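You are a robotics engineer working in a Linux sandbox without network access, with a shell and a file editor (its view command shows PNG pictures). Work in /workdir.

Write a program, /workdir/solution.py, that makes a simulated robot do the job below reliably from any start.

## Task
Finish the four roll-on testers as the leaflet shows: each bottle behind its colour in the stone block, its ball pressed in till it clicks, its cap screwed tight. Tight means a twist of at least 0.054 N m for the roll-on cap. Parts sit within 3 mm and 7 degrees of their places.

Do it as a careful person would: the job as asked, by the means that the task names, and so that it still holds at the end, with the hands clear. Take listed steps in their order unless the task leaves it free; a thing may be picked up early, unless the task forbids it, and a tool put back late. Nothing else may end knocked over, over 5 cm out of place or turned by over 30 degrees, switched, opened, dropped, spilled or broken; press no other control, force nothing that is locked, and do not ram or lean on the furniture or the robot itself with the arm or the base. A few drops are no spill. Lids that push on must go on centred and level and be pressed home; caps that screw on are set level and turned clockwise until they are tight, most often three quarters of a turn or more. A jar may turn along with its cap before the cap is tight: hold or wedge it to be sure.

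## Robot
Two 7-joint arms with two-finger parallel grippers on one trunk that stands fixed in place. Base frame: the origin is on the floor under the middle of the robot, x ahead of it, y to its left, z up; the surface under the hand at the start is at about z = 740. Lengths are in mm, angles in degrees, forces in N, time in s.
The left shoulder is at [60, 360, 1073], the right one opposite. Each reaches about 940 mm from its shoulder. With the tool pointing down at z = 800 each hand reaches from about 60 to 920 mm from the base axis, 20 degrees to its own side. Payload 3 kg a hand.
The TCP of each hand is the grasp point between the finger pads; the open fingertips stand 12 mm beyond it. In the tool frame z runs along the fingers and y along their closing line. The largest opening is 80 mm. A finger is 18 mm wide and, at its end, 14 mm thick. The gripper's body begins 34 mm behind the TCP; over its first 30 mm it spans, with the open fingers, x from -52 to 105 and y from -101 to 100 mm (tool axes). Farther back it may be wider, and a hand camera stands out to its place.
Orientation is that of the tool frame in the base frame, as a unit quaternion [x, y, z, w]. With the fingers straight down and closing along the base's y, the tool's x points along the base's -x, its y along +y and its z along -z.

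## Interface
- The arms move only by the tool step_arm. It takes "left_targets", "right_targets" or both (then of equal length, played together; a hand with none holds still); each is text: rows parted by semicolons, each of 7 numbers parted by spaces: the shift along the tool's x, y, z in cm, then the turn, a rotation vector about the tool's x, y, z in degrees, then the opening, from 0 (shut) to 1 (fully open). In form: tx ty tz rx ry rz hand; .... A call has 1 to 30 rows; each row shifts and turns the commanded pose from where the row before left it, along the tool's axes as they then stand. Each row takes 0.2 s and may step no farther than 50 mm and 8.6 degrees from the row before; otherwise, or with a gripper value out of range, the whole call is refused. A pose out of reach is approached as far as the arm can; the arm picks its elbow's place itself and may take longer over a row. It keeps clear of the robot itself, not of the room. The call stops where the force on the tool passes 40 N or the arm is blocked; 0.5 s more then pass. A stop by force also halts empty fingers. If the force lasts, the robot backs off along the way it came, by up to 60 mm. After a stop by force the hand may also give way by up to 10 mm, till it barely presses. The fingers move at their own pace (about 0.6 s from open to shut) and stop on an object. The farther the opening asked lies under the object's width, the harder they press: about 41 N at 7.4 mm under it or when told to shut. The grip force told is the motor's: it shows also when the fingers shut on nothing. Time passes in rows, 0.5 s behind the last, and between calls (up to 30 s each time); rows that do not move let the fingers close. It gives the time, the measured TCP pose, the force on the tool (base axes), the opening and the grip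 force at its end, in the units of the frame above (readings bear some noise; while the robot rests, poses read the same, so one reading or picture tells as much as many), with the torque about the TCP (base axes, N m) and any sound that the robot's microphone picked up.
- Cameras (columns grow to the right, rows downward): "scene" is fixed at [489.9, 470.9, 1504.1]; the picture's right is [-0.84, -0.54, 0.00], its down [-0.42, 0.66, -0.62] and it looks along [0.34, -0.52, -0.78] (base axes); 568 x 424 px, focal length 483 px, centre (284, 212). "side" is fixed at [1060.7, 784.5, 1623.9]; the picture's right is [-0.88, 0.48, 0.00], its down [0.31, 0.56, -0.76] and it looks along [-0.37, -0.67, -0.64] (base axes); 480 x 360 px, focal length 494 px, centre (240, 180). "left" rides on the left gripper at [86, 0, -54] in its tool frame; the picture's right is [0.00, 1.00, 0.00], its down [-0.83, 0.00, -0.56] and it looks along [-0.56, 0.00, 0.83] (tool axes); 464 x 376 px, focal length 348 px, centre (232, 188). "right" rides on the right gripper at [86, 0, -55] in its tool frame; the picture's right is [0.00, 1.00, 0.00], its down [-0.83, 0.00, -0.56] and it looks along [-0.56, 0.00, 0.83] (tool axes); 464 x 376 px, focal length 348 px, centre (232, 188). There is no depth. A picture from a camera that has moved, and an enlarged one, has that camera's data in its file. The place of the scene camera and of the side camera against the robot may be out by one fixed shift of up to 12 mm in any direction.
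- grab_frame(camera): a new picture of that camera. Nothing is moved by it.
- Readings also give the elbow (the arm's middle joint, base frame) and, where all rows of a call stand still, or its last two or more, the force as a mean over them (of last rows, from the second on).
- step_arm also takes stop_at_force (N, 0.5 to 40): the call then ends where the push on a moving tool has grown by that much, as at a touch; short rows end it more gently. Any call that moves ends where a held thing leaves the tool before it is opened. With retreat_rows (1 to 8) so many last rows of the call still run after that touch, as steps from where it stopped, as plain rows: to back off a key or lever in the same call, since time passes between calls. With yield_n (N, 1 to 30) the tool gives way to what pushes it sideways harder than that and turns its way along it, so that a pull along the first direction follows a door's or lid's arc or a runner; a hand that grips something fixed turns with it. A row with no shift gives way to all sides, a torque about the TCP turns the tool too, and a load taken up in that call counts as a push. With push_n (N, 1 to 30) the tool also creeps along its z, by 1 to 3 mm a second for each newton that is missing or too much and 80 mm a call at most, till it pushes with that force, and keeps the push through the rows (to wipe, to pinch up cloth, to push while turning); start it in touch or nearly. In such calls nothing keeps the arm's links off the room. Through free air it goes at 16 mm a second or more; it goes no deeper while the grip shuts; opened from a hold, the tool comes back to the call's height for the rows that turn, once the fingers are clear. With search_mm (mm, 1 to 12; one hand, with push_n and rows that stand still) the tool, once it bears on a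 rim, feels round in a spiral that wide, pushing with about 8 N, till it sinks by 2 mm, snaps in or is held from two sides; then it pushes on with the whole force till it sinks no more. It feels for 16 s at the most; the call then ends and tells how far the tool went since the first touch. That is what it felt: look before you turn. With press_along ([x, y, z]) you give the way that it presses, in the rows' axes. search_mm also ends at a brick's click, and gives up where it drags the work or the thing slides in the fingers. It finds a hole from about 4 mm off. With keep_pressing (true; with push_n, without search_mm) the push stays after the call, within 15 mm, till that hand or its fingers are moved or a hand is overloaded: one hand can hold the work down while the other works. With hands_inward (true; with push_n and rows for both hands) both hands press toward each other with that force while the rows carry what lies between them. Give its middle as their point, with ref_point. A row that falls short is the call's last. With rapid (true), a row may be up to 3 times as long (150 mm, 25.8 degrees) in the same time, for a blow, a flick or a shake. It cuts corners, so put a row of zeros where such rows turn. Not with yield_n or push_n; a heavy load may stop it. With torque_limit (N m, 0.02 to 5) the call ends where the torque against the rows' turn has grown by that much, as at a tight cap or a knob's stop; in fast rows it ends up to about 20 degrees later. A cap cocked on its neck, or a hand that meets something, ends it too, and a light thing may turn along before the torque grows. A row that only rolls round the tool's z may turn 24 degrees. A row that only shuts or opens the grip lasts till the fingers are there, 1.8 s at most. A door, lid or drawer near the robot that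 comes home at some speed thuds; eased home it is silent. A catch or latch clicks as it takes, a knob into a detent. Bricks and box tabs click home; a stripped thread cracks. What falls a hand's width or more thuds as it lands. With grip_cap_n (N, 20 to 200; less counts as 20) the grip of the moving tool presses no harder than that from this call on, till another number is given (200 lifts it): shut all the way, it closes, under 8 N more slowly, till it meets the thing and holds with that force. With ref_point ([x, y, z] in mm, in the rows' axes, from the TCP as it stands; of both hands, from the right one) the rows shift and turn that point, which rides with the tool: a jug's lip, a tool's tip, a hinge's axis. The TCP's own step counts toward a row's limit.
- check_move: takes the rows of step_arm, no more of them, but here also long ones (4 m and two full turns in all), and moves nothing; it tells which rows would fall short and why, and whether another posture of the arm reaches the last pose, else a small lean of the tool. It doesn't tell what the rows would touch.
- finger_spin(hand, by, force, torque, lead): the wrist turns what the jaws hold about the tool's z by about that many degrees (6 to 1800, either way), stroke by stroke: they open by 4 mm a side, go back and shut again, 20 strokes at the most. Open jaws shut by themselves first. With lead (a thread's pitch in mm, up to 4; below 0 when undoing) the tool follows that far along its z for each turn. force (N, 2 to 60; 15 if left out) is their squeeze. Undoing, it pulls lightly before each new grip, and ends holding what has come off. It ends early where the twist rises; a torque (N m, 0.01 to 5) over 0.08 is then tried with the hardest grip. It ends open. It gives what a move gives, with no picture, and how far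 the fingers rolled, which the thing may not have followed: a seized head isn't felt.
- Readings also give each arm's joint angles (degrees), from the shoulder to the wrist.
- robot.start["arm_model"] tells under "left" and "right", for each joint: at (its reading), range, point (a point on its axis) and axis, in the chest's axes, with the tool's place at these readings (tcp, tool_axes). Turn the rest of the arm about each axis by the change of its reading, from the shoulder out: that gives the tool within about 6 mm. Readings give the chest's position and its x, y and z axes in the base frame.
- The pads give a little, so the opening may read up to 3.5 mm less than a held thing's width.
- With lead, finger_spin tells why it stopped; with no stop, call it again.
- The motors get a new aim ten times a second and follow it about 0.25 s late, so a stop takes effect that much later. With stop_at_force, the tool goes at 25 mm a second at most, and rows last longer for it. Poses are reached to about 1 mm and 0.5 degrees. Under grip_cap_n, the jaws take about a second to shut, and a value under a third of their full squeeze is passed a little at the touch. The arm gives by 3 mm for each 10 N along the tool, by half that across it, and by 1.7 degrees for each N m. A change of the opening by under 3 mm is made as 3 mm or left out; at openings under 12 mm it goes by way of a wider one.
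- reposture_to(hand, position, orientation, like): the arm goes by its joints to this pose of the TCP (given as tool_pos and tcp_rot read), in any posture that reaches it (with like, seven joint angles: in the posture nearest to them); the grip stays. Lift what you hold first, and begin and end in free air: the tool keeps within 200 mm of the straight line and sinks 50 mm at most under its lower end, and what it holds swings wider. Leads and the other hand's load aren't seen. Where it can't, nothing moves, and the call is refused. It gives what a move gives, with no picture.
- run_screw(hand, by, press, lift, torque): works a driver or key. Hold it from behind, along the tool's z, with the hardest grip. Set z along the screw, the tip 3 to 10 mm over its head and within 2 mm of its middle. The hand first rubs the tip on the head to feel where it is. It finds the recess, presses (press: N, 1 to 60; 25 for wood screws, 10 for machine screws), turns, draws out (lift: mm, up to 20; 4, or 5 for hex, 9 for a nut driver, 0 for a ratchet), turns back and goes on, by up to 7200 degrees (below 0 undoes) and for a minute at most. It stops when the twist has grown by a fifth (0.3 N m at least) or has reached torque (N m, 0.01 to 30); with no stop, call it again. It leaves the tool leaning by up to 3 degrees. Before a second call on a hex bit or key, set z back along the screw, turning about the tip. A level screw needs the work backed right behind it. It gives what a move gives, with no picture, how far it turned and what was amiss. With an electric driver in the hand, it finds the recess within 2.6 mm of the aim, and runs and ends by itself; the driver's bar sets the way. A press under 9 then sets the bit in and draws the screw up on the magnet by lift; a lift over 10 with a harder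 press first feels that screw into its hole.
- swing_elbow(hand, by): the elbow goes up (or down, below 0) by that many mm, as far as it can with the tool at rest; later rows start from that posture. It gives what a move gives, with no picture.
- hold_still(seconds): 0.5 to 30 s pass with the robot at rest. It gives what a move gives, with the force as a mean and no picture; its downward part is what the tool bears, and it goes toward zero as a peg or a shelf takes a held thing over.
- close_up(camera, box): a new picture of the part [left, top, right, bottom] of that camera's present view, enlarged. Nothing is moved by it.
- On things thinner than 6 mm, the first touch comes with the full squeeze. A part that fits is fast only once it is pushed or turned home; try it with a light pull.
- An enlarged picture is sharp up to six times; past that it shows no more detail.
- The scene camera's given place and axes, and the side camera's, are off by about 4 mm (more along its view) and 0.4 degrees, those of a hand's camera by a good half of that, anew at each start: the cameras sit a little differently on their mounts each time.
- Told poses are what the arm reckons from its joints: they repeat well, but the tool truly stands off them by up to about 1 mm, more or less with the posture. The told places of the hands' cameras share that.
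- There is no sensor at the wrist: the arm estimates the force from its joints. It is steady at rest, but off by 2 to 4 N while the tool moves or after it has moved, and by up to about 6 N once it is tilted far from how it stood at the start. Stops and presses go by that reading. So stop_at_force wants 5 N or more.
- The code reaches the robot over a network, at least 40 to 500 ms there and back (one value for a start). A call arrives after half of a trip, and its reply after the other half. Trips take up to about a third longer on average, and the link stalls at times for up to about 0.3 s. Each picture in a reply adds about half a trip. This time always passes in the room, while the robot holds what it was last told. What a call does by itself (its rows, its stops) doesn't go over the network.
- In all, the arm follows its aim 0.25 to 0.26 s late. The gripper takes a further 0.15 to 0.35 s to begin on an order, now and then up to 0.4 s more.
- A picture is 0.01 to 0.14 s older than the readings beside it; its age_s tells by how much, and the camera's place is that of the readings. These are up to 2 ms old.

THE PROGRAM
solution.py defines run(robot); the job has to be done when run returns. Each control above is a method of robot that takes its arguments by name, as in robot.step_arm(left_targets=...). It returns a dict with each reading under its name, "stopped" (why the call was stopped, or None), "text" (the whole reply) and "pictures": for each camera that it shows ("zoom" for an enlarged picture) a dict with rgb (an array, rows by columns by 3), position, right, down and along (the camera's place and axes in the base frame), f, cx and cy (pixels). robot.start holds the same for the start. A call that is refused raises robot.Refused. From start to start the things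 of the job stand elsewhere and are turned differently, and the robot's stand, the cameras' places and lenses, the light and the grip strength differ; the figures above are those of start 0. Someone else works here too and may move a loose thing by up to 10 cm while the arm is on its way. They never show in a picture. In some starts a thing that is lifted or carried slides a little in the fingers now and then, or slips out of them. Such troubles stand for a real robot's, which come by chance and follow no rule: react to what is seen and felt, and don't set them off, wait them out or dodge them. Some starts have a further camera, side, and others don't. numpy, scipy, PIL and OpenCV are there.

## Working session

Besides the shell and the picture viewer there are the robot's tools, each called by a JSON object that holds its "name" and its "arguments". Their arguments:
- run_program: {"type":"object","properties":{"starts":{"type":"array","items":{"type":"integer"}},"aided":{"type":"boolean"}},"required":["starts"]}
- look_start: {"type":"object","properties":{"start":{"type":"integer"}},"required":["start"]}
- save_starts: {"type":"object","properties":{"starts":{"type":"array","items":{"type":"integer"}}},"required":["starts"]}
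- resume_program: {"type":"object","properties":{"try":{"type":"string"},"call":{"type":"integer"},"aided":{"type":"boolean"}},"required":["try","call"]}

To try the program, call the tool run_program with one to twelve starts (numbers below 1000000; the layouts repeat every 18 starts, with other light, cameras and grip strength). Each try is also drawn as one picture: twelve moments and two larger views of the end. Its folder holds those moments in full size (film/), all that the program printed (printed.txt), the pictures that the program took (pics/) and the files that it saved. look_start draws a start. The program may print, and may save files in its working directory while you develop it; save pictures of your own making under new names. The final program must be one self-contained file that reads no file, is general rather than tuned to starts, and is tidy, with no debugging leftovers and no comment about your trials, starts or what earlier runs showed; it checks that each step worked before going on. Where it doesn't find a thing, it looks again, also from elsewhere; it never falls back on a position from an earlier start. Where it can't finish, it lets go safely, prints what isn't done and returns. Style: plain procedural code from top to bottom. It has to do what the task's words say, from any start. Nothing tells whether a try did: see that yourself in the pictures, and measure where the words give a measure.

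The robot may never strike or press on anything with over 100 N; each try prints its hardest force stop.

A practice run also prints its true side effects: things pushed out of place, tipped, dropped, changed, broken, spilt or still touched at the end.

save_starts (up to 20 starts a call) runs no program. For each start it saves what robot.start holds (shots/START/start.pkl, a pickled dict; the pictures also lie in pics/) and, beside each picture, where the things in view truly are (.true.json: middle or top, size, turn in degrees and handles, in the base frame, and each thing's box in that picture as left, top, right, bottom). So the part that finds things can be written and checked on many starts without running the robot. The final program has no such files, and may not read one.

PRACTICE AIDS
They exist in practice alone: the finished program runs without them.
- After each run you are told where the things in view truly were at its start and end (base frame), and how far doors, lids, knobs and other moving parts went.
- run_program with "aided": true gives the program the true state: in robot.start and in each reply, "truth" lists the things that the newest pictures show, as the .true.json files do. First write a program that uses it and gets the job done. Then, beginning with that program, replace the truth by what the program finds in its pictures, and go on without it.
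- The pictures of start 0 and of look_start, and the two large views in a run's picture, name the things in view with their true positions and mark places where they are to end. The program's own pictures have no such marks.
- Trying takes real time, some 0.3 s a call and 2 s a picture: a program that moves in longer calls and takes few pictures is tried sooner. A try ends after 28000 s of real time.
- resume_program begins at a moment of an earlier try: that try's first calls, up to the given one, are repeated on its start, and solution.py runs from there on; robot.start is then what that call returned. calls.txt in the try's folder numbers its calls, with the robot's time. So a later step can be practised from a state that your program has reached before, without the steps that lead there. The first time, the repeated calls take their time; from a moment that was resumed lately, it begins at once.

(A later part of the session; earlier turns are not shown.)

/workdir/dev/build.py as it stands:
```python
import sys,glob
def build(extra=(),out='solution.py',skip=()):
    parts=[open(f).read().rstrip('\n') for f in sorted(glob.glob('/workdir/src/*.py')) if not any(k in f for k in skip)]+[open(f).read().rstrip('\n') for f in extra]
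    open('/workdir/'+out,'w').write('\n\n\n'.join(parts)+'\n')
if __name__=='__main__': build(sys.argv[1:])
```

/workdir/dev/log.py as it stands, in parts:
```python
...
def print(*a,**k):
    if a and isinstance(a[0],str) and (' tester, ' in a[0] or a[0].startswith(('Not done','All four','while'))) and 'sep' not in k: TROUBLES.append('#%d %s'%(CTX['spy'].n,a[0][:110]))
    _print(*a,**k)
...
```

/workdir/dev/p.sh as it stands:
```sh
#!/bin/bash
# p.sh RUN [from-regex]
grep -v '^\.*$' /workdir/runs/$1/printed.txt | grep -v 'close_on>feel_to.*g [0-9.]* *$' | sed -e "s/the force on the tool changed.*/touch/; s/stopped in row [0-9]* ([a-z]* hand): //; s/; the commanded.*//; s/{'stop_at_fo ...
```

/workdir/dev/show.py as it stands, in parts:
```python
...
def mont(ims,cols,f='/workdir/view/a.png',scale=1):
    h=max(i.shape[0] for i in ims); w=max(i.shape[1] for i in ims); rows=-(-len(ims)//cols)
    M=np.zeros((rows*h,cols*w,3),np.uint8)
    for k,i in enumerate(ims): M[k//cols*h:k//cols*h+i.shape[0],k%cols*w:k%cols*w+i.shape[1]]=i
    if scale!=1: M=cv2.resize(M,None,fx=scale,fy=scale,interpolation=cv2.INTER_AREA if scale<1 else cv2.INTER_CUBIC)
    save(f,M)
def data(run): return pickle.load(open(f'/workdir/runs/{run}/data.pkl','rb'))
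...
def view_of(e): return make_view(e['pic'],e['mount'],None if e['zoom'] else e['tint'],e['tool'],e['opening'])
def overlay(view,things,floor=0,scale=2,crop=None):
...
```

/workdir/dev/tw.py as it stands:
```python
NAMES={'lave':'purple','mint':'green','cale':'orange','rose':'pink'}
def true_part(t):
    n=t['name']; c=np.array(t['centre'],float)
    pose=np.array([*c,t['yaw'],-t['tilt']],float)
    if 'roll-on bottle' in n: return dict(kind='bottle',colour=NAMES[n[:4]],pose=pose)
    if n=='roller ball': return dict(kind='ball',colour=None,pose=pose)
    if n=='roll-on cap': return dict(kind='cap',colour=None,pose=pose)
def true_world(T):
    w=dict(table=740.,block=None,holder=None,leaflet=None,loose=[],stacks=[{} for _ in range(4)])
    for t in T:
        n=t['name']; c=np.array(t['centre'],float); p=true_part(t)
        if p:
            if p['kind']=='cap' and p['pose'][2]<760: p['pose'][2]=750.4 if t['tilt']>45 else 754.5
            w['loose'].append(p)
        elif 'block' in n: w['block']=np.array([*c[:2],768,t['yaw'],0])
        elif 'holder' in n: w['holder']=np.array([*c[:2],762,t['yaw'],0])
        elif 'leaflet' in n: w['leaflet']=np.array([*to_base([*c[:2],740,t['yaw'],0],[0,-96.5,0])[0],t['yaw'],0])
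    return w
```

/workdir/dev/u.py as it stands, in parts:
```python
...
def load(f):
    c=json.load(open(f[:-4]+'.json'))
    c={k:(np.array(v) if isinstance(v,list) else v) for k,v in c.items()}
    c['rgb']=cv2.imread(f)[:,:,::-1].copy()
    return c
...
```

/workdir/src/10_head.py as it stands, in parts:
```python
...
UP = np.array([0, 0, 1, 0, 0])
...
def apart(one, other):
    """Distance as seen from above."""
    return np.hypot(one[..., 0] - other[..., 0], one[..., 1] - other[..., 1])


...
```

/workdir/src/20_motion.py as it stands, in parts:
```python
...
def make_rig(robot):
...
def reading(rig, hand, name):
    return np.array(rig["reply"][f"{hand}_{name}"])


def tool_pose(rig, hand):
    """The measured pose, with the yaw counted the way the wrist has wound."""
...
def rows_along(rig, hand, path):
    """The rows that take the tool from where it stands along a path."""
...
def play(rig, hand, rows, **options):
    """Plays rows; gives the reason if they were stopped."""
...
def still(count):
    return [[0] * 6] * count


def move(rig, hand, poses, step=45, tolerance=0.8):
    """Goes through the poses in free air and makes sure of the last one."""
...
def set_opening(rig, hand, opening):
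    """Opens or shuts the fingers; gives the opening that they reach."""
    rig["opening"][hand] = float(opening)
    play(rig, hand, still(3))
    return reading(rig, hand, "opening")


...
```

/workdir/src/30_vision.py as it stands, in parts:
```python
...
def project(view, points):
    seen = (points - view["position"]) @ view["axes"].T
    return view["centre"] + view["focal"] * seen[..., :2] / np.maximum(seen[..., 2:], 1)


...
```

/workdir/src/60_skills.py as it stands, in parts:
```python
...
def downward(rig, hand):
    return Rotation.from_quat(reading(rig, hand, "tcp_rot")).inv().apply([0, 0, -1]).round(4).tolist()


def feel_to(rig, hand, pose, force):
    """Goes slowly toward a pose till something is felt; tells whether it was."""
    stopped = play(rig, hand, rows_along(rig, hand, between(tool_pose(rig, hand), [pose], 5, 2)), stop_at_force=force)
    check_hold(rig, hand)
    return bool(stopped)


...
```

```bash
cd /workdir && for s in 0 1; do echo == $s; dev/p.sh 020_start$s 'arc' 150 | grep -v 'ribs\|held:\|release\|feel_to.*sf6\|    block' | awk '/tester,/{n++} n<2' | tail -22; done
```

```text
== 0
 locate purple in block [809.9 -46.6 785.3 0. -0. ] moved [-0.1 1. -0. 0. ] q 0.71 err [ 0.9 -0.6 0.3] tilt 0
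 label [9 9 9 9 9 0 0 0 0 0 0 0 0 0 0]
 block True [746.8 -18. 768.3 163.3 -0. ]
 locate purple in block [810.1 -46.5 785.3 -0. 0. ] moved [ 0. 0.8 -0. -0. ] q 0.73 err [ 0.1 -0.5 0.3] tilt 0
 label [0 0 0 0 0 0 0 0 0 0 0 0 0 0 0]
 #297 447s screw_tight>tap>feel_to r sf5 [810.5, -46.2, 852.6] F [-1.8, 1.6, 1.6] g 0.0 touch
 tap cap rise -0.2 tilt 16.0 true z [810.0, -46.0, 824.0]
#299 plan cap right cost 2 [ 715.5 -171. 765.5 15. 0. ] [766. -34.1 834.8 15. 0. ] 
 locate cap [ 715.6 -170.9 755. -0. 0. ] moved [ 0.1 0.1 -0. -0. ] q 0.90 err [0.6 0.1 1. ] tilt 0
 block True [746.8 -17.9 768.6 163.3 -0. ]
 locate green in block [766. -34. 785.6 -0. -0. ] moved [ 0.1 0.1 -0. -0. ] q 0.70 err [ 1. -0. 0.6] tilt 0
#316 arc right [765.9 -34.1 835.1 30. 0. ] -60.0 look -60.0
 block True [747. -18. 768.5 163.3 -0. ]
 locate green in block [765.9 -34.2 785.5 -0. 0. ] moved [-0.3 -0. -0. -0. ] q 0.81 err [ 0.9 -0.2 0.5] tilt 0
 block True [747.1 -17.9 768.4 163.3 -0. ]
 locate green in block [766.3 -34.1 785.4 0. 0. ] moved [0. 0. 0. 0.] q 0.00 err [ 5.3 2.9 -41.6] tilt 2
green tester, cap: the bottle is not where it was seen
 #374 reposture right [-6.2 52.5 27.1 57.7 7.6 70.3 81.8] -> [16.7, 53.1, 14.5, 57.4, -12.5, 70.8, 89.5] 
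#391 SURVEY table 740.5 block [746.3 -18.3 768.5 163. 0. ] holder [ 790.5 -114.3 762.5 -113. 0. ] leaflet [895.3 43.4 740.5 -92.2 0. ] missing -1 [{'b
 ball[823 -58 766 0 0] cap[574 -85 751 63 -90] cap[601 21 751 144 -90] cap[329 35 751 90 -90]
#392 plan cap right cost 47 [596.2 25. 757.6 144.4 -50. ] [758.9 -36.3 831. 15. 40. ] 
 locate cap [602.3 30.3 751. 148.9 -90. ] moved [ 0.8 9.1 -0. 4.4] q 0.29 err [22.3 43.3 1. ] tilt 90
== 1
 locate green in block [593.2 17.6 785. -0. 0. ] moved [ 0.1 -1.3 -0. -0. ] q 0.70 err [ 1.2 0.6 -0. ] tilt 0
 label [0 0 0 0 0 0 0 0 0 0 0 0 0 0 1]
 label [0 0 0 0 0 0 0 0 0 0 0 0 0 0 1]
 block True [610.8 32.6 767.9 65. 0. ]
 locate green in block [591.7 15.8 784.9 0. 0. ] moved [-0.4 -0.2 -0. 0. ] q 0.61 err [-0.3 -1.2 -0.1] tilt 0
 label [0 0 0 0 0 9 9 9 9 6 7 7 6 5 6]
 #418 759s screw_tight>tap>feel_to r sf5 [592.2, 16.3, 850.8] F [-1.3, -2.1, 1.9] g 0.0 touch
 tap cap rise 0.4 tilt 0.0 true z [592.0, 17.0, 824.0]
#421 plan cap left cost 48 [ 497.6 -38.1 757.3 -187.5 -50. ] [611.5 64.3 830.4 -90. 40. ] 
 locate cap [504.3 -38. 750.6 173.5 -90. ] moved [ 0.2 0.9 -0. 1.1] q 0.60 err [0.3 1. 0.6] tilt 90
#425 plan cap left cost 17 [510.6 -38.8 756.5 -6.9 15. ] [536.5 280. 756.6 0. 15. ] RELAY
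 locate cap [504.4 -38.2 750.6 174.2 90. ] moved [ 0.2 -0.2 0. 1.1] q 0.88 err [0.4 0.8 0.6] tilt 90
 #435 796s set_down>feel_to l sf5 [536.6, 280.2, 756.4] F [-0.3, 0.9, 1.5] g 20.0 touch
#438 plan cap left cost 49 [536.5 280. 757.3 0. -50. ] [611.5 64.3 830.4 -90. 40. ] 
 #440 reposture left [ -2.7 -5. 12.9 151.5 -3.3 18.4 13.3] -> [-9.0, -4.9, 19.2, 151.5, -3.4, 18.4, 13.4] 
 locate cap [528.3 284.6 750.7 -1.4 -90. ] moved [-1.7 4.6 -0. -1.4] q 0.83 err [0.3 0.6 0.7] tilt 89
#443 plan cap left cost 48 [534.8 284.4 757.3 -1.4 -50. ] [611.5 64.3 830.4 -90. 40. ] 
 locate cap [528.3 284.7 750.6 -1.8 -90. ] moved [ 0. 0.1 -0. -0.3] q 0.69 err [0.3 0.7 0.6] tilt 89
 block True [614.1 41.5 768.1 65.2 0. ]
 locate orange in block [611.3 62.2 785.1 0. 0. ] moved [-3.3 -4.3 0. 0. ] q 0.53 err [0.3 3.2 0.1] tilt 0
 block True [617.5 48.8 768.2 65.1 0. ]
 locate orange in block [616.9 76.1 785.2 0. -0. ] moved [-1.2 2.2 -0. 0. ] q 0.24 err [ 5.9 17.1 0.2] tilt 0
```

```bash
cd /workdir/dev && cat lib.py | head -50; python3 - <<'EOF'
import json,glob,numpy as np
from lib import *
for s in range(18):
    T={}
    for f in glob.glob(f'/workdir/shots/{s}/pics/*.true.json'):
        d=json.load(open(f)); d=d if isinstance(d,list) else d.get('things',d)
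        for t in d: T[t['name'],tuple(t['centre'])]=t
    T=list(T.values())
    g=lambda k:[t for t in T if k in t['name']]
    b=g('block')[0]
    print(s,'blk',np.int_(b['centre'][:2]),int(b['yaw']),'lf',[np.int_(t['centre'][:2]).tolist() for t in g('leaflet')],'caps',' '.join('%d,%d%s'%(*t['centre'][:2],'' if t['tilt']<5 else 'L%d'%t['yaw'] if t['tilt']<100 else 'U') for t in g('roll-on cap')),'bt',[t['tilt'] for t in g('roll-on bottle') if t['tilt']>3])
EOF
```

```text
import sys,glob,json,pickle,time
for _f in sorted(glob.glob('/workdir/src/*.py')): exec(compile(open(_f).read(),_f,'exec'))
exec(open('/workdir/dev/tw.py').read())
np.set_printoptions(precision=2,suppress=True,linewidth=200)
def truth(s):
    th={}
    for ss in (s%18,s%18+18):
      for f in glob.glob(f'/workdir/shots/{ss}/pics/*.true.json'):
        for t in json.load(open(f))['things']:
            if not any(t['name']==k[0] and np.linalg.norm(np.subtract(t['centre'],k[1]))<5 for k in th): th[(t['name'],tuple(t['centre']))]=t
    return list(th.values())
def fake_rig(s):
    class R: start=pickle.load(open(f'/workdir/shots/{s}/start.pkl','rb'))
    return make_rig(R)
def save(f,rgb): cv2.imwrite(f,np.ascontiguousarray(rgb[:,:,::-1]) if rgb.ndim==3 else rgb)
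0 blk [747 -18] 163 lf [] caps 729,-119 715,-171 602,21L-34 575,-85L-116 bt []
1 blk [611  34] 65 lf [[827, 85]] caps 545,-102 651,-98 504,-39L-6 598,-153L-62 bt []
2 blk [659 -34] 10 lf [] caps 606,-113 558,-170 481,-152L99 677,-185 bt []
3 blk [572   5] 4 lf [[853, 77]] caps 619,-103 577,-96 495,-130 540,-208L-110 bt []
4 blk [642  69] -63 lf [[939, 101]] caps 526,18 672,-165 599,-124L-92 503,-104 bt []
5 blk [572  31] 159 lf [] caps 720,14 672,-165 540,-125 705,-245L160 bt []
6 blk [588  26] -68 lf [[862, 79]] caps 513,-119 511,-187L3 443,-97L-106 560,-221 bt []
7 blk [599  65] -20 lf [[852, 46]] caps 636,-110L95 688,-45 503,-53 458,-186 bt []
8 blk [642  87] -142 lf [] caps 577,-64 573,-159 517,-46L-21 615,-165 bt []
9 blk [652  71] -77 lf [[875, -75]] caps 512,-50 565,-59 471,-126 486,-206 bt []
10 blk [538 113] -154 lf [] caps 603,11 626,-123 462,-118 642,-200L-67 bt []
11 blk [566  32] 160 lf [] caps 515,-84 615,-210 579,-84 575,-149 bt []
12 blk [695 102] -4 lf [[921, 118]] caps 691,-31L-9 539,-62 601,-84 438,-79 bt []
13 blk [579  17] 40 lf [[916, 58]] caps 709,0L37 639,-204 442,-30 540,-197 bt []
14 blk [739  43] 168 lf [] caps 722,-73L-36 795,-128 597,-61 602,-115 bt []
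15 blk [635  52] -17 lf [] caps 517,-85L-18 498,-153L160 571,-124L-88 618,-208 bt []
16 blk [636  21] -123 lf [[872, -59]] caps 523,-95 613,-213L-142 583,-123L-101 515,-226 bt []
17 blk [606 -25] -100 lf [[892, 116]] caps 474,-69L98 505,-210L-53 457,-131 592,-307 bt []
```

```bash
cd /workdir && for s in 0 1 3 6 8 12; do echo == $s; grep -n ' tester, \|while clear\|Not done' runs/020_start$s/printed.txt | head -24 | awk -F: '!seen[$2$3]++' | cut -c1-170; done; grep -h 'held:' runs/0{13,17,20}*/printed.txt | sed 's/.*frame//' | awk '{gsub(/[\[\]]/," "); if ($1*$1+$2*$2+$3*$3>4) print}' | head -30
```

```text
== 0
127:green tester, cap: the bottle is not where it was seen
133:green tester, cap: the cap is not where it was seen
189:green tester, cap: the cap shows in another pose at each look
211:orange tester, cap: the cap shows in another pose at each look
270:orange tester, cap: the bottle is not where it was seen
308:pink tester, cap: the bottle is not where it was seen
331:pink tester, cap: the right arm was stopped: stopped in row 4 (right hand): the held thing left the tool; the commanded pose is now the measured one
357:pink tester, cap: the cap does not go into its place
372:while clearing the hands: the right arm was stopped: stopped in row 6 (right hand): the force on the tool passed its limit at 40 N (the readings are from after the st
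373:Not done: green cap, orange cap, pink cap
377:#821 pink tester, cap: the bottle is not where it was seen
378:#857 pink tester, cap: the right arm was stopped: stopped in row 4 (right hand): the held thing left the tool; the 
379:#909 pink tester, cap: the cap does not go into its place
380:#947 pink tester, cap: the right arm was stopped: stopped in row 11 (right hand): the arm was blocked (forearm on s
381:#956 while clearing the hands: the right arm was stopped: stopped in row 6 (right hand): the force on the tool pass
382:#956 Not done: green cap, orange cap, pink cap
== 1
115:green tester, cap: the cap is not where it was seen
166:orange tester, cap: the bottle is not where it was seen
221:orange tester, cap: no hand has room to take the cap
242:pink tester, cap: no hand has room to take the cap
275:Not done: orange cap
279:#672 orange tester, cap: no hand has room to take the cap
280:#713 orange tester, cap: the bottle is not where it was seen
281:#740 pink tester, cap: no hand has room to take the cap
282:#758 pink tester, cap: no hand has room to take the cap
283:#777 pink tester, cap: no hand has room to take the cap
284:#867 Not done: orange cap
== 3
127:green tester, cap: the bottle is not where it was seen
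230:Not done: green cap
234:#359 green tester, cap: the bottle is not where it was seen
235:#389 green tester, cap: the bottle is not where it was seen
236:#425 green tester, cap: the bottle is not where it was seen
237:#462 green tester, cap: the bottle is not where it was seen
238:#498 green tester, cap: the bottle is not where it was seen
239:#733 Not done: green cap
== 6
155:orange tester, cap: the bottle is not where it was seen
175:orange tester, cap: the cap shows in another pose at each look
226:pink tester, cap: the right arm was stopped: stopped in row 21 (right hand): the arm was blocked (forearm on something outside); the commanded pose is now the measure
262:Not done: orange cap
266:#560 orange tester, cap: the bottle is not where it was seen
267:#597 orange tester, cap: the bottle is not where it was seen
268:#635 orange tester, cap: the bottle is not where it was seen
269:#669 pink tester, cap: the right arm was stopped: stopped in row 21 (right hand): the arm was blocked (forearm on s
270:#704 pink tester, cap: the right arm was stopped: stopped in row 19 (right hand): the arm was blocked; the commande
271:#799 Not done: orange cap
== 8
== 12
165:pink tester, cap: the cap is not where it was seen
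201:#519 pink tester, cap: the cap is not where it was seen
  -1.6 -0.3  1.5  tilt 1 believed 0
  -0.7 -0.4 -5.   tilt 5 believed 0
   1.2  0.4 -2.1  tilt 1 believed -0
   1.2  0.2 -1.9  tilt 89 believed -90
  0.2 0.9 2.   tilt 106 believed 90
  -1.8 -0.1  1.   tilt 90 believed -90
  0.9 1.7 0.8  tilt 2 believed 0
  -1.8 -1.2  0.2  tilt 0 believed 0
  -2.3 -0.8  0.7  tilt 0 believed 0
  -2.  -0.3  0.7  tilt 0 believed 0
   1.9  0.3 -0.6  tilt 0 believed -0
  2.6 1.  0.9  tilt 0 believed 0
  -1.8 -0.7  2.   tilt 1 believed 0
  -2.4  0.6 -0.9  tilt 0 believed -0
   1.1 -1.1  2.3  tilt 0 believed -0
  1.5 0.  2.3  tilt 90 believed -90
  -2.2 -0.2 -0.1  tilt 0 believed -0
```

```bash
cd /workdir/dev && python3 - <<'EOF'
from show import *
ims=[]
for run,ns in (('020_start1',range(443,470)),('020_start8',range(0,1000)),('020_start12',range(0,1000)),('020_start6',range(0,1000))):
    for e in data(run)['log']:
        if e['n'] in ns and e['tag']=='aim' and abs(e['tool'][4])>30:
            print(run,e['n'],e['tool'],e['pic']['position'])
            ims.append((255*(e['pic']['rgb']/255.)**0.7).astype(np.uint8))
mont(ims[:6],3)
EOF
```

```text
020_start1 451 [611.2  108.4  882.7  -90.1   39.84] [611.6 209.9 870. ]
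020_start1 453 [611.9  117.4  883.7  -89.98  40.02] [612.  218.9 870.7]
020_start8 521 [521.1   -5.5  885.    30.28  54.94] [440.  -53.4 846.5]
020_start12 565 [763.2   37.5  883.1   89.89  50.12] [763.4 -59.5 852.7]
020_start6 413 [545.1  -26.3  883.9   30.13  50.04] [462.3 -74.6 853.6]
020_start6 560 [591.4  -49.5  883.1   74.66  44.73] [ 564.6 -145.4  861.6]
020_start6 597 [591.6  -40.9  883.8   75.09  39.88] [ 565.6 -138.4  870.7]
020_start6 635 [592.4  -41.2  883.3   74.66  39.78] [ 565.6 -138.4  870.5]
020_start6 741 [ 641.   -101.5   883.9   104.93   49.86] [ 665.7 -195.5  853.5]
```

View /workdir/view/a.png

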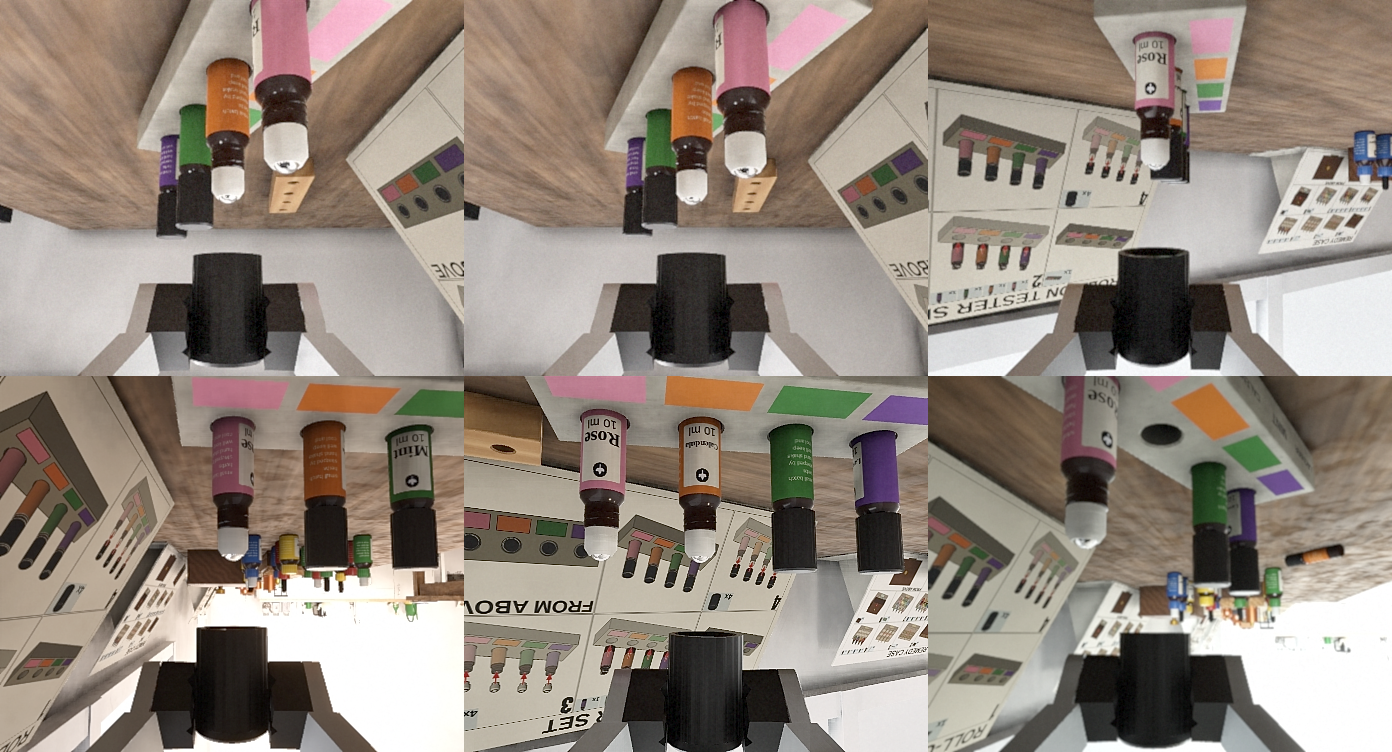

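```bash
cd /workdir && grep -n 'held:.*\(-5\. \] tilt 5\|tilt 106\)' runs/0*/printed.txt | cut -c1-150; dev/p.sh 020_start6 'arc.*' 150 | grep -v 'ribs\|release\|feel_to.*sf6\|    block' | awk '/#41[0-9]/{f=1} f&&n++<32'
```

```text
runs/017_start9/printed.txt:108:    held: true-believed in tool frame [-0.7 -0.4 -5. ] tilt 5 believed 0
runs/020_start0/printed.txt:298:    held: true-believed in tool frame [ 0.  -0.4  1. ] tilt 106 believed -90
runs/020_start0/printed.txt:358:    held: true-believed in tool frame [0.2 0.9 2. ] tilt 106 believed 90
#419 arc left [605.8 8.4 834.8 -30. 0. ] -105.0 look -105.0
 block True [589. 26.2 768.2 -68.2 -0. ]
 locate orange in block [607. 8.8 785.2 0. 0. ] moved [ 0.2 0.3 -0. 0. ] q 0.87 err [ 1. -0.2 0.2] tilt 0
 block True [588.9 26.3 768.3 -68.1 -0. ]
 locate orange in block [606.7 8.7 785.3 0. 0. ] moved [0. 0. 0. 0.] q 0.00 err [ -4.3 1.7 -40.7] tilt 1
orange tester, cap: the bottle is not where it was seen
 #498 reposture right [-26.2 -33.7 28.4 152.3 -7.2 60.9 -37.7] -> [-13.0, -33.8, 13.6, 152.2, 9.0, 61.2, -51.4] 
#506 SURVEY table 740.2 block [588.1 25.8 768.2 -68.3 0. ] holder [ 703. -143. 762.2 -83.9 0. ] leaflet [767.9 83.1 740.2 -94.2 0. ] missing 0 [{'bott
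 cap[ 511 -188 751 4 -90] cap[838 404 751 153 -90]
#507 plan cap right cost 47 [ 517.5 -187.6 757.6 3.7 -45. ] [604.1 1.5 830.7 75. 45. ] 
 locate cap [ 507.9 -188.2 750.7 3. -90. ] moved [-3.2 -0.2 -0. -0.7] q 0.68 err [-3.1 -1.2 0.7] tilt 90
#512 plan cap right cost 54 [ 501.3 -188.6 757.5 183.2 -45. ] [604.1 1.5 830.7 75. 45. ] 
 locate cap [ 512. -186.9 750.7 1.7 90. ] moved [ 4.2 1.3 -0. -1.5] q 0.78 err [1. 0.1 0.7] tilt 90
#516 plan cap right cost 48 [ 518.2 -187. 757.5 2.5 -45. ] [604.1 1.5 830.7 75. 45. ] 
 locate cap [ 508.1 -188. 750.6 3.1 -90. ] moved [-3.6 -0.8 -0. 0.6] q 0.71 err [-2.9 -1. 0.6] tilt 90
#520 plan cap right cost 54 [ 501.5 -188.5 757.5 183.5 -45. ] [604.1 1.5 830.7 75. 45. ] 
 locate cap [ 511.4 -187. 750.6 3.8 90. ] moved [ 3.5 1.2 -0. 0.4] q 0.63 err [0.4 0. 0.6] tilt 90
orange tester, cap: the cap shows in another pose at each look
 #526 928s views_from>travel>move r [600.0, -150.5, 1080.2] F [-2.4, 0.1, -0.7] g 79.8 thud
#542 SURVEY table 740.2 block [588.1 26.2 768.2 -68.2 0. ] holder [ 703. -142.8 762.2 -83.6 0. ] leaflet [767.7 83.5 740.2 -94.2 0. ] missing 0 [{'bot
 cap[ 511 -188 751 3 -90] cap[502 436 751 47 -90]
#543 plan cap right cost 47 [ 517.5 -187.6 757.6 3.3 -45. ] [604.1 1.9 830.7 75. 45. ] 
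 locate cap [ 508. -188. 750.7 3.2 -90. ] moved [-3. -0.1 0. -0.1] q 0.74 err [-3. -1. 0.7] tilt 90
#547 plan cap right cost 4 [ 501.3 -188.6 754.7 3.4 0. ] [ 536.5 -245. 754.7 180. 0. ] RELAY
 locate cap [ 509.4 -187.9 750.6 3.7 90. ] moved [ 1.6 0.4 -0. 0.3] q 0.81 err [-1.6 -0.9 0.6] tilt 90
#551 plan cap right cost 47 [ 516. -187.5 757.4 3.2 -45. ] [604.1 1.9 830.7 75. 45. ] 
 locate cap [ 509.8 -188.1 750.5 3.6 -90. ] moved [ 0.2 -0.3 -0. 0.5] q 0.72 err [-1.2 -1.1 0.5] tilt 90
 held: true-believed in tool frame [ 1.1 -1.1 2.3] tilt 0 believed -0
 block True [587.6 26.4 767.9 -67.7 0. ]
 locate orange in block [605.5 8.9 784.9 0. 0. ] moved [0. 0. 0. 0.] q 0.00 err [ 17.5 -42.1 -0.1] tilt 0
orange tester, cap: the bottle is not where it was seen
 held: true-believed in tool frame [1.5 0. 2.3] tilt 90 believed -90
```

```bash
cd /workdir && grep -B8 -A8 'held:.*\(-5\. \] tilt 5\|tilt 106\)' runs/0*/printed.txt | sed 's/^runs.//; s/printed.txt//' | cut -c1-180; grep -n "left the tool\|slip" runs/0*/printed.txt | cut -c1-200 | head
```

```text
017_start9/-  #241 325s bring>put_in>feel_to r {'stop_at_force': 6} [658.3, 95.8, 835.3] F [-0.9, 1.1, 1.3] g 13.0 stopped in row 4 (right hand): the force on the tool changed by a
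017_start9/-  #242 327s finish>bring>press r {'push_n': 28} [659.5, 97.3, 833.7] F [-3.6, -2.1, 22.8] g 13.2  snap
017_start9/-    block True [652.5  70.4 768.3 -77.3   0. ]
017_start9/-    locate green in block [657.   95.2 785.3   0.   -0. ] moved [-0.2  0.1 -0.   0. ] q 0.74 err [ 0.  -0.8  0.3] tilt 0
017_start9/-    gauge ball 1 rise -0.31 err [-0.1 -0.7  0.5] tilt 0
017_start9/-#247 plan ball right cost 24 [ 679.9 -228.3  776.4   30.     0. ] [667.3  50.2 835.1  75.    0. ] 
017_start9/-    locate ball [ 678.9 -227.8  765.1   -0.    -0. ] moved [-1.   0.5  0.  -0. ] q 0.95 err [0.9 0.2 0.1] tilt 0
017_start9/-  #252 342s pick_up>close_on>feel_to r {'stop_at_force': 8} [679.0, -227.5, 776.9] F [-0.4, 0.5, 0.3] g 28.2  
017_start9/:    held: true-believed in tool frame [-0.7 -0.4 -5. ] tilt 5 believed 0
017_start9/-    block True [652.5  71.  768.4 -77.3   0. ]
017_start9/-    locate orange in block [667.3  51.3 785.4   0.    0. ] moved [ 0.1  0.6 -0.   0. ] q 0.83 err [0.3 0.3 0.4] tilt 0
017_start9/-    release [667.3  51.3 835.2  75.    0. ]
017_start9/-  #258 351s bring>put_in>feel_to r {'stop_at_force': 6} [666.9, 51.8, 840.9] F [-1.1, 0.7, 0.2] g 12.8 stopped in row 4 (right hand): the force on the tool changed by a
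017_start9/-  #259 352s finish>bring>press r {'push_n': 28} [669.5, 52.9, 838.7] F [-4.3, -0.1, 24.0] g 12.8  snap
017_start9/-    block True [652.3  71.3 768.4 -77.3  -0. ]
017_start9/-    locate orange in block [667.1  50.5 785.4  -0.    0. ] moved [-0.  -0.5 -0.  -0. ] q 0.80 err [0.1 0.5 0.4] tilt 0
017_start9/-    gauge ball 2 rise -0.31 err [-0.   0.4  0.6] tilt 0
--
020_start0/-    locate orange in block [717.4 -21.  784.9   0.   -0. ] moved [-4.5  0.1 -0.   0. ] q 0.35 err [-3.6  0.  -0.1] tilt 0
020_start0/-    release [715.  -18.6 831.  -45.   40. ]
020_start0/-  #743 1142s bring>put_in>feel_to r {'stop_at_force': 6} [714.5, -17.1, 854.4] F [-1.7, 0.7, 1.9] g 19.8 stopped in row 4 (right hand): the force on the tool changed by
020_start0/-  #744 1145s bring>put_in>press r {'push_n': 9, 'search_mm': 3} [711.1, -16.9, 847.8] F [0.3, 0.1, 1.7] g 19.8 stopped in row 2 (right hand): it sank and bears again, o
020_start0/-    held: true-believed in tool frame [0.2 0.1 0.7] tilt 16 believed -0
020_start0/-    block True [747.1 -18.2 768.1 163.4   0. ]
020_start0/-    locate orange in block [722.2 -21.2 785.1   0.    0. ] moved [0. 0. 0. 0.] q 0.00 err [ 1.2 -1.2  0.1] tilt 0
020_start0/-orange tester, cap: the bottle is not where it was seen
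020_start0/:    held: true-believed in tool frame [ 0.  -0.4  1. ] tilt 106 believed -90
020_start0/-  #752 1158s lay_aside>set_down>feel_to r {'stop_at_force': 5} [504.6, 12.4, 759.7] F [1.9, -0.1, 3.7] g 19.8 stopped in row 3 (right hand): the force on the tool chang
020_start0/-#773 SURVEY table 740.5 block [746.7 -18.6 768.5 163.2   0. ] holder [ 786.7 -194.9  762.5  -94.5    0. ] leaflet [895.3  43.7 740.5 -92.2   0. ] missing 0 [{'bottle': 
020_start0/-      cap[ 504 -243  751    0  -90] cap[530 257 751   0 -90] cap[505   6 751  90 -90]
020_start0/-#774 plan cap right cost 28 [505.1  12.8 758.   89.7 -35. ] [671. -10. 831.  15.  55.] 
020_start0/-    locate cap [505.9   8.7 751.   89.6 -90. ] moved [ 0.8  2.4 -0.  -0.2] q 0.76 err [ 0.9 -0.3  1. ] tilt 90
020_start0/-    ribs 0.05 0.96
020_start0/-    held: true-believed in tool frame [ 1.2  0.4 -2.1] tilt 1 believed -0
020_start0/-    block False [746.7 -18.6 768.5 163.2   0. ]
--
020_start0/-  #901 1361s bring>put_in>press l {'push_n': 9, 'search_mm': 5} [667.8, -11.0, 849.2] F [-1.1, 0.2, 2.7] g 20.0 stopped in row 2 (left hand): it sank and bears again, o
020_start0/-    held: true-believed in tool frame [ 0.4 -0.9  1.3] tilt 16 believed -0
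020_start0/-    block True [746.5 -18.4 768.6 163.5  -0. ]
020_start0/-    locate pink in block [677.1  -8.  785.6   0.    0. ] moved [-0.5  0.3 -0.   0. ] q 0.62 err [ 0.1 -1.   0.6] tilt 0
020_start0/-    release [ 670.6   -9.7  831.1 -165.   -65. ]
020_start0/-  #907 1368s bring>put_in>feel_to l {'stop_at_force': 6} [669.7, -10.3, 854.8] F [-2.5, 1.2, -1.7] g 20.0 stopped in row 4 (left hand): the force on the tool changed by
020_start0/-  #908 1372s bring>put_in>press l {'push_n': 9, 'search_mm': 7} [667.4, -9.9, 849.2] F [-2.0, 0.6, 1.3] g 20.0 stopped in row 2 (left hand): it sank and bears again, or
020_start0/-pink tester, cap: the cap does not go into its place
020_start0/:    held: true-believed in tool frame [0.2 0.9 2. ] tilt 106 believed 90
020_start0/-  #914 1382s lay_aside>set_down>feel_to l {'stop_at_force': 5} [525.3, -90.6, 759.0] F [-1.5, 1.4, 2.3] g 20.0 stopped in row 3 (left hand): the force on the tool chang
020_start0/-  #920 reposture left [ 17.7  16.9  27.3 126.8  12.3  11.9 -10.1] -> [33.5, 16.9, 9.8, 126.9, -7.1, 11.8, 4.4] 
020_start0/-#937 SURVEY table 740.5 block [746.5 -18.5 768.5 163.1   0. ] holder [ 786.5 -194.7  762.5  -94.8    0. ] leaflet [895.1  43.  740.5 -91.8   0. ] missing 0 [{'bottle': 
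020_start0/-      cap[529 -92 751 137 -90] cap[ 504 -243  751   -1  -90] cap[530 257 751   0 -90]
020_start0/-#938 plan cap right cost 29 [523.7 -87.4 758.  137.2 -35. ] [670.9  -9.8 831.   15.   55. ] 
020_start0/-  #939 reposture right [-24.7 -33.1  26.9 151.8  -5.5  61.5 -39.2] -> [-13.1, -33.6, 13.9, 151.6, 8.5, 62.0, -50.9] 
020_start0/-    locate cap [528.3 -90.7 751.  134.7 -90. ] moved [-0.2  1.1  0.  -2.5] q 0.82 err [0.3 0.3 1. ] tilt 90
020_start0/-    ribs 0.41 0.97
runs/004_start3/printed.txt:5: ->[520. 137. 880.] t 7.6 p [519.6, 136.8, 879.4] q [-0.002, 1.0, 0.0, 0.002] F [0.0, 0.6, -0.6] T [-0.1, -0.05, -0.01] open 0.0 26.7 J [19.6, 12.0, 6.1, 135.5, -2.4, 32.
runs/017_start9/printed.txt:88:  #207 283s aim>travel>move l  [614.6, 131.7, 866.1] F [-0.6, 0.0, 0.3] g 0.0 stopped in row 7 (left hand): the held thing left the tool; the commanded pose is now the m
runs/017_start9/printed.txt:89:green tester, ball: the left arm was stopped: stopped in row 7 (left hand): the held thing left the tool; the commanded pose is now the measured one
runs/020_start0/printed.txt:330:  #857 1299s aim>travel>move r  [498.7, 25.6, 855.2] F [-0.1, -0.1, 1.4] g 0.0 stopped in row 4 (right hand): the held thing left the tool; the commanded pose is now th
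runs/020_start0/printed.txt:331:pink tester, cap: the right arm was stopped: stopped in row 4 (right hand): the held thing left the tool; the commanded pose is now the measured one
runs/020_start0/printed.txt:378:#857 pink tester, cap: the right arm was stopped: stopped in row 4 (right hand): the held thing left the tool; the 
```

```bash
cd /workdir && cat > dev/x3.py <<'EOF'
np.set_printoptions(precision=3,suppress=True,linewidth=200)
def run(robot):
    rig=make_rig(robot); h='right'; rig['opening'][h]=35.
    axis=np.array([502.6,11.4,835.3])
    def at(yaw,dx=5.5):
        return np.array([*(axis+dx*np.array([np.cos(np.radians(yaw)),np.sin(np.radians(yaw)),0])),yaw,0])
    move(rig,h,[at(45)+UP*50])
    for p,lim in [(3,0.03),(3,0.054),(20,0.03),(20,0.054),(20,0.07),(20,0.09),(20,0.12),(12,0.054),(28,0.09),(28,0.12),(28,0.16)]:
        grasp=at(45)
        move(rig,h,[grasp+UP*6],tolerance=2.5)
        feel_to(rig,h,grasp,8); rig['opening'][h]=0; play(rig,h,still(3))
        play(rig,h,still(6),push_n=p,press_along=downward(rig,h),keep_pressing=True); start=tool_pose(rig,h); T0=reading(rig,h,'torque')
        rows=rows_along(rig,h,[at(45-3*k)+start-grasp for k in range(1,11)])
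        st=play(rig,h,rows,push_n=p,press_along=downward(rig,h),torque_limit=lim)
        print(p,lim,'turned %.1f'%(start[3]-tool_pose(rig,h)[3]),'T',T0,reading(rig,h,'torque'),'F',reading(rig,h,'ft_force'),(st or '')[:150])
        play(rig,h,still(5),push_n=1.5,press_along=downward(rig,h)); 
        set_opening(rig,h,35)
    print('-'*2400)
EOF
python3 dev/build.py dev/x3.py
```

```text
(no output)
```

{"name": "resume_program", "arguments": {"try": "020_start3", "call": 295, "aided": true}}

```text
start 3: the program ran to its end; ended at 604 s after 78 calls; force stops 0; side effects: none; picture: runs/029_start3/film.png
truly, at the start (base frame, mm): stone tester block middle [572.0, 5.0, 754.0], turned 4.0 degrees; lavender roll-on bottle middle [638.0, 323.0, 775.0], turned -96.0 degrees; mint roll-on bottle middle [650.0, 110.0, 775.0], turned -90.0 degrees; calendula roll-on bottle middle [520.0, 137.0, 775.0], turned -43.0 degrees; rose roll-on bottle middle [658.0, 240.0, 775.0], turned 67.0 degrees; roller ball middle [683.0, -74.0, 765.0], turned -92.0 degrees; roll-on cap middle [619.0, -103.0, 754.0], turned -68.0 degrees; roller ball middle [682.0, -119.0, 765.0], turned -92.0 degrees; roll-on cap middle [577.0, -96.0, 754.0], turned -96.0 degrees; roller ball middle [681.0, -164.0, 765.0], turned -92.0 degrees; roll-on cap middle [495.0, -130.0, 754.0], turned -100.0 degrees; roller ball middle [679.0, -209.0, 765.0], turned -92.0 degrees; roll-on cap middle [540.0, -208.0, 750.0], turned -110.0 degrees; roller ball holder middle [681.0, -141.0, 751.0], turned -92.0 degrees; roll-on tester leaflet middle [853.0, 77.0, 873.0], turned -96.0 degrees
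truly, at the end (base frame, mm): stone tester block middle [572.0, 5.0, 754.0], turned 4.0 degrees; lavender roll-on bottle middle [503.0, 11.0, 785.0], turned 121.0 degrees; mint roll-on bottle middle [549.0, 14.0, 785.0], turned -90.0 degrees; calendula roll-on bottle middle [594.0, 17.0, 785.0], turned -29.0 degrees; rose roll-on bottle middle [640.0, 20.0, 785.0], turned 67.0 degrees; roll-on cap middle [549.0, 14.0, 830.0], turned -174.0 degrees; roll-on cap middle [503.0, 11.0, 824.0], turned 15.0 degrees; roller ball middle [594.0, 17.0, 823.0], turned -121.0 degrees; roll-on cap middle [495.0, -130.0, 754.0], turned -100.0 degrees; roller ball middle [640.0, 20.0, 823.0], turned -76.0 degrees; roll-on cap middle [540.0, -208.0, 750.0], turned -110.0 degrees; roller ball holder middle [682.0, -142.0, 751.0], turned -91.0 degrees; roll-on tester leaflet middle [853.0, 77.0, 873.0], turned -96.0 degrees; sage spray bottle middle [530.0, 561.0, 786.0], turned -90.0 degrees; nettle dropper bottle middle [596.0, 561.0, 791.0], turned -112.0 degrees; cayenne pill bottle middle [530.0, 627.0, 775.0], turned -101.0 degrees
ow 3 (right hand): the torque grew by the amount asked; the commanded pose is now the measured one
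------------------------------------------------------------------------------------------------------------------------------------------------------------------------------------------------------------------------------------------------------------------------------------------------------------------------------------------------------------------------------------------------------------------------------------------------------------------------------------------------------------------------------------------------------------------------------------------------------------------------------------------------------------------------------------------------------------------------------------------------------------------------------------------------------------------------------------------------------------------------------------------------------------------------------------------------------------------------------------------------------------------------------------------------------------------------------------------------------------------------------------------------------------------------------------------------------------------------------------------------------------------------------------------------------------------------------------------------------------------------------------------------------------------------------------------------------------------------------------------------------------------------------------------------------------------------------------------------------------------------------------------------------------------------------------------------------------------------------------------------------------------------------------------------------------------------------------------------------------------------------------------------------------------------------------------------------------------------------------------------------------------------------------------------------------------------------------------------------------------------------------------------------------------------------------------------------------------------------------------------------------------------------------------------------------------------------------------------------------------------------------------------------------------------------------------------------------------------------------------------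
```

```bash
cd /workdir && cut -c1-260 runs/029_start3/printed.txt
```

```text
3 0.03 turned 9.2 T [-0.23  0.19 -0.13] [-0.22  0.11 -0.26] F [0.  1.9 2.2] stopped in row 5 (right hand): the torque grew by the amount asked; the commanded pose is now the measured one
3 0.054 turned 3.0 T [-0.22  0.02 -0.19] [-0.08  0.13 -0.27] F [1.1 0.3 0.8] stopped in row 3 (right hand): the torque grew by the amount asked; the commanded pose is now the measured one
20 0.03 turned 0.5 T [-0.25  0.24 -0.13] [-0.22 -0.03 -0.19] F [0.6 0.9 0.5] stopped in row 2 (right hand): the torque grew by the amount asked; the commanded pose is now the measured one
20 0.054 turned 1.1 T [-0.25  0.29 -0.24] [-0.08  0.02 -0.17] F [-1.2  0.6  1.8] stopped in row 2 (right hand): the torque grew by the amount asked; the commanded pose is now the measured one
20 0.07 turned 2.5 T [-0.27  0.11 -0.17] [-0.05 -0.13 -0.11] F [-1.5  0.7  0. ] stopped in row 3 (right hand): the torque grew by the amount asked; the commanded pose is now the measured one
20 0.09 turned 6.3 T [-0.38  0.28 -0.11] [-0.32  0.17 -0.12] F [ 1.2 -0.6  2.5] stopped in row 4 (right hand): the torque grew by the amount asked; the commanded pose is now the measured one
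20 0.12 turned 1.2 T [-0.24  0.03 -0.23] [-0.07  0.12 -0.12] F [0.4 0.4 0.6] stopped in row 2 (right hand): the torque grew by the amount asked; the commanded pose is now the measured one
12 0.054 turned 2.7 T [-0.24 -0.08 -0.22] [-0.01 -0.05 -0.35] F [-0.5  0.   0.3] stopped in row 3 (right hand): the torque grew by the amount asked; the commanded pose is now the measured one
28 0.09 turned 1.7 T [-0.19  0.1  -0.16] [-0.23  0.09 -0.24] F [-0.2 -0.2  1.1] stopped in row 3 (right hand): the torque grew by the amount asked; the commanded pose is now the measured one
28 0.12 turned 1.2 T [-0.22  0.18 -0.18] [-0.16  0.08 -0.14] F [ 0.5 -0.6  2.4] stopped in row 2 (right hand): the torque grew by the amount asked; the commanded pose is now the measured one
28 0.16 turned 4.6 T [-0.15  0.02 -0.11] [-0.19  0.15 -0.31] F [0.2 0.7 2.8] stopped in row 3 (right hand): the torque grew by the amount asked; the commanded pose is now the measured one
--------------------------------------------------------------------------------------------------------------------------------------------------------------------------------------------------------------------------------------------------------------------
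```

```bash
cd /workdir/dev && python3 - <<'EOF'
from show import *
ims=[]
for e in data('020_start6')['log']:
    if 507<=e['n']<=555 and e['tag']=='examine':
        v=view_of(e); t=min([true_part(t) for t in e['truth'] if t['name']=='roll-on cap'],key=lambda p:apart(p['pose'],np.array([511,-187])))
        t['pose'][2]=750.6
        print(e['n'],e['zoom'],e['tool'],e['pic']['position'])
        s=(348/v['focal'])*5
        im=overlay(v,[t],scale=s,crop=190/s)
        raw=cv2.resize(e['pic']['rgb'],None,fx=s,fy=s,interpolation=cv2.INTER_CUBIC); c=(project(v,t['pose'][:3])*s).astype(int); raw=cv2.copyMakeBorder(raw,190,190,190,190,0)[c[1]:c[1]+380,c[0]:c[0]+380]
        ims.append((255*(raw/255.)**0.55).astype(np.uint8))
mont(ims[:12],4)
EOF
```

```text
510 False [ 555.7  -185.4   795.8     3.92  -45.07] [ 533.5 -187.3  895.2]
511 True [ 555.7  -185.4   795.8     3.92  -45.07] [ 533.5 -187.3  895.3]
514 False [ 462.9  -190.4   795.9   182.94  -45.07] [ 485.5 -189.4  895.3]
515 True [ 462.9  -190.4   795.9   182.94  -45.07] [ 486.  -189.7  895.2]
518 False [ 556.2  -185.2   795.6     3.07  -45.08] [ 534.4 -186.3  895.1]
519 True [ 556.2  -185.2   795.6     3.07  -45.08] [ 534.3 -186.3  895. ]
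522 False [ 464.2  -190.2   795.    183.13  -44.92] [ 486.2 -189.7  894. ]
523 True [ 464.2  -190.2   795.    183.13  -44.92] [ 486.3 -189.7  894.1]
545 False [ 555.8  -185.4   796.1     3.49  -44.82] [ 533.2 -187.2  895.1]
546 True [ 555.8  -185.4   796.1     3.49  -44.82] [ 533.2 -187.2  895.3]
549 False [ 501.8  -188.5   792.1     3.09    0.12] [ 416.1 -193.8  846.7]
550 True [ 501.8  -188.5   792.1     3.09    0.12] [ 416.1 -193.8  846.8]
553 False [ 553.5  -185.3   795.4     3.32  -45.18] [ 531.4 -186.5  895. ]
```

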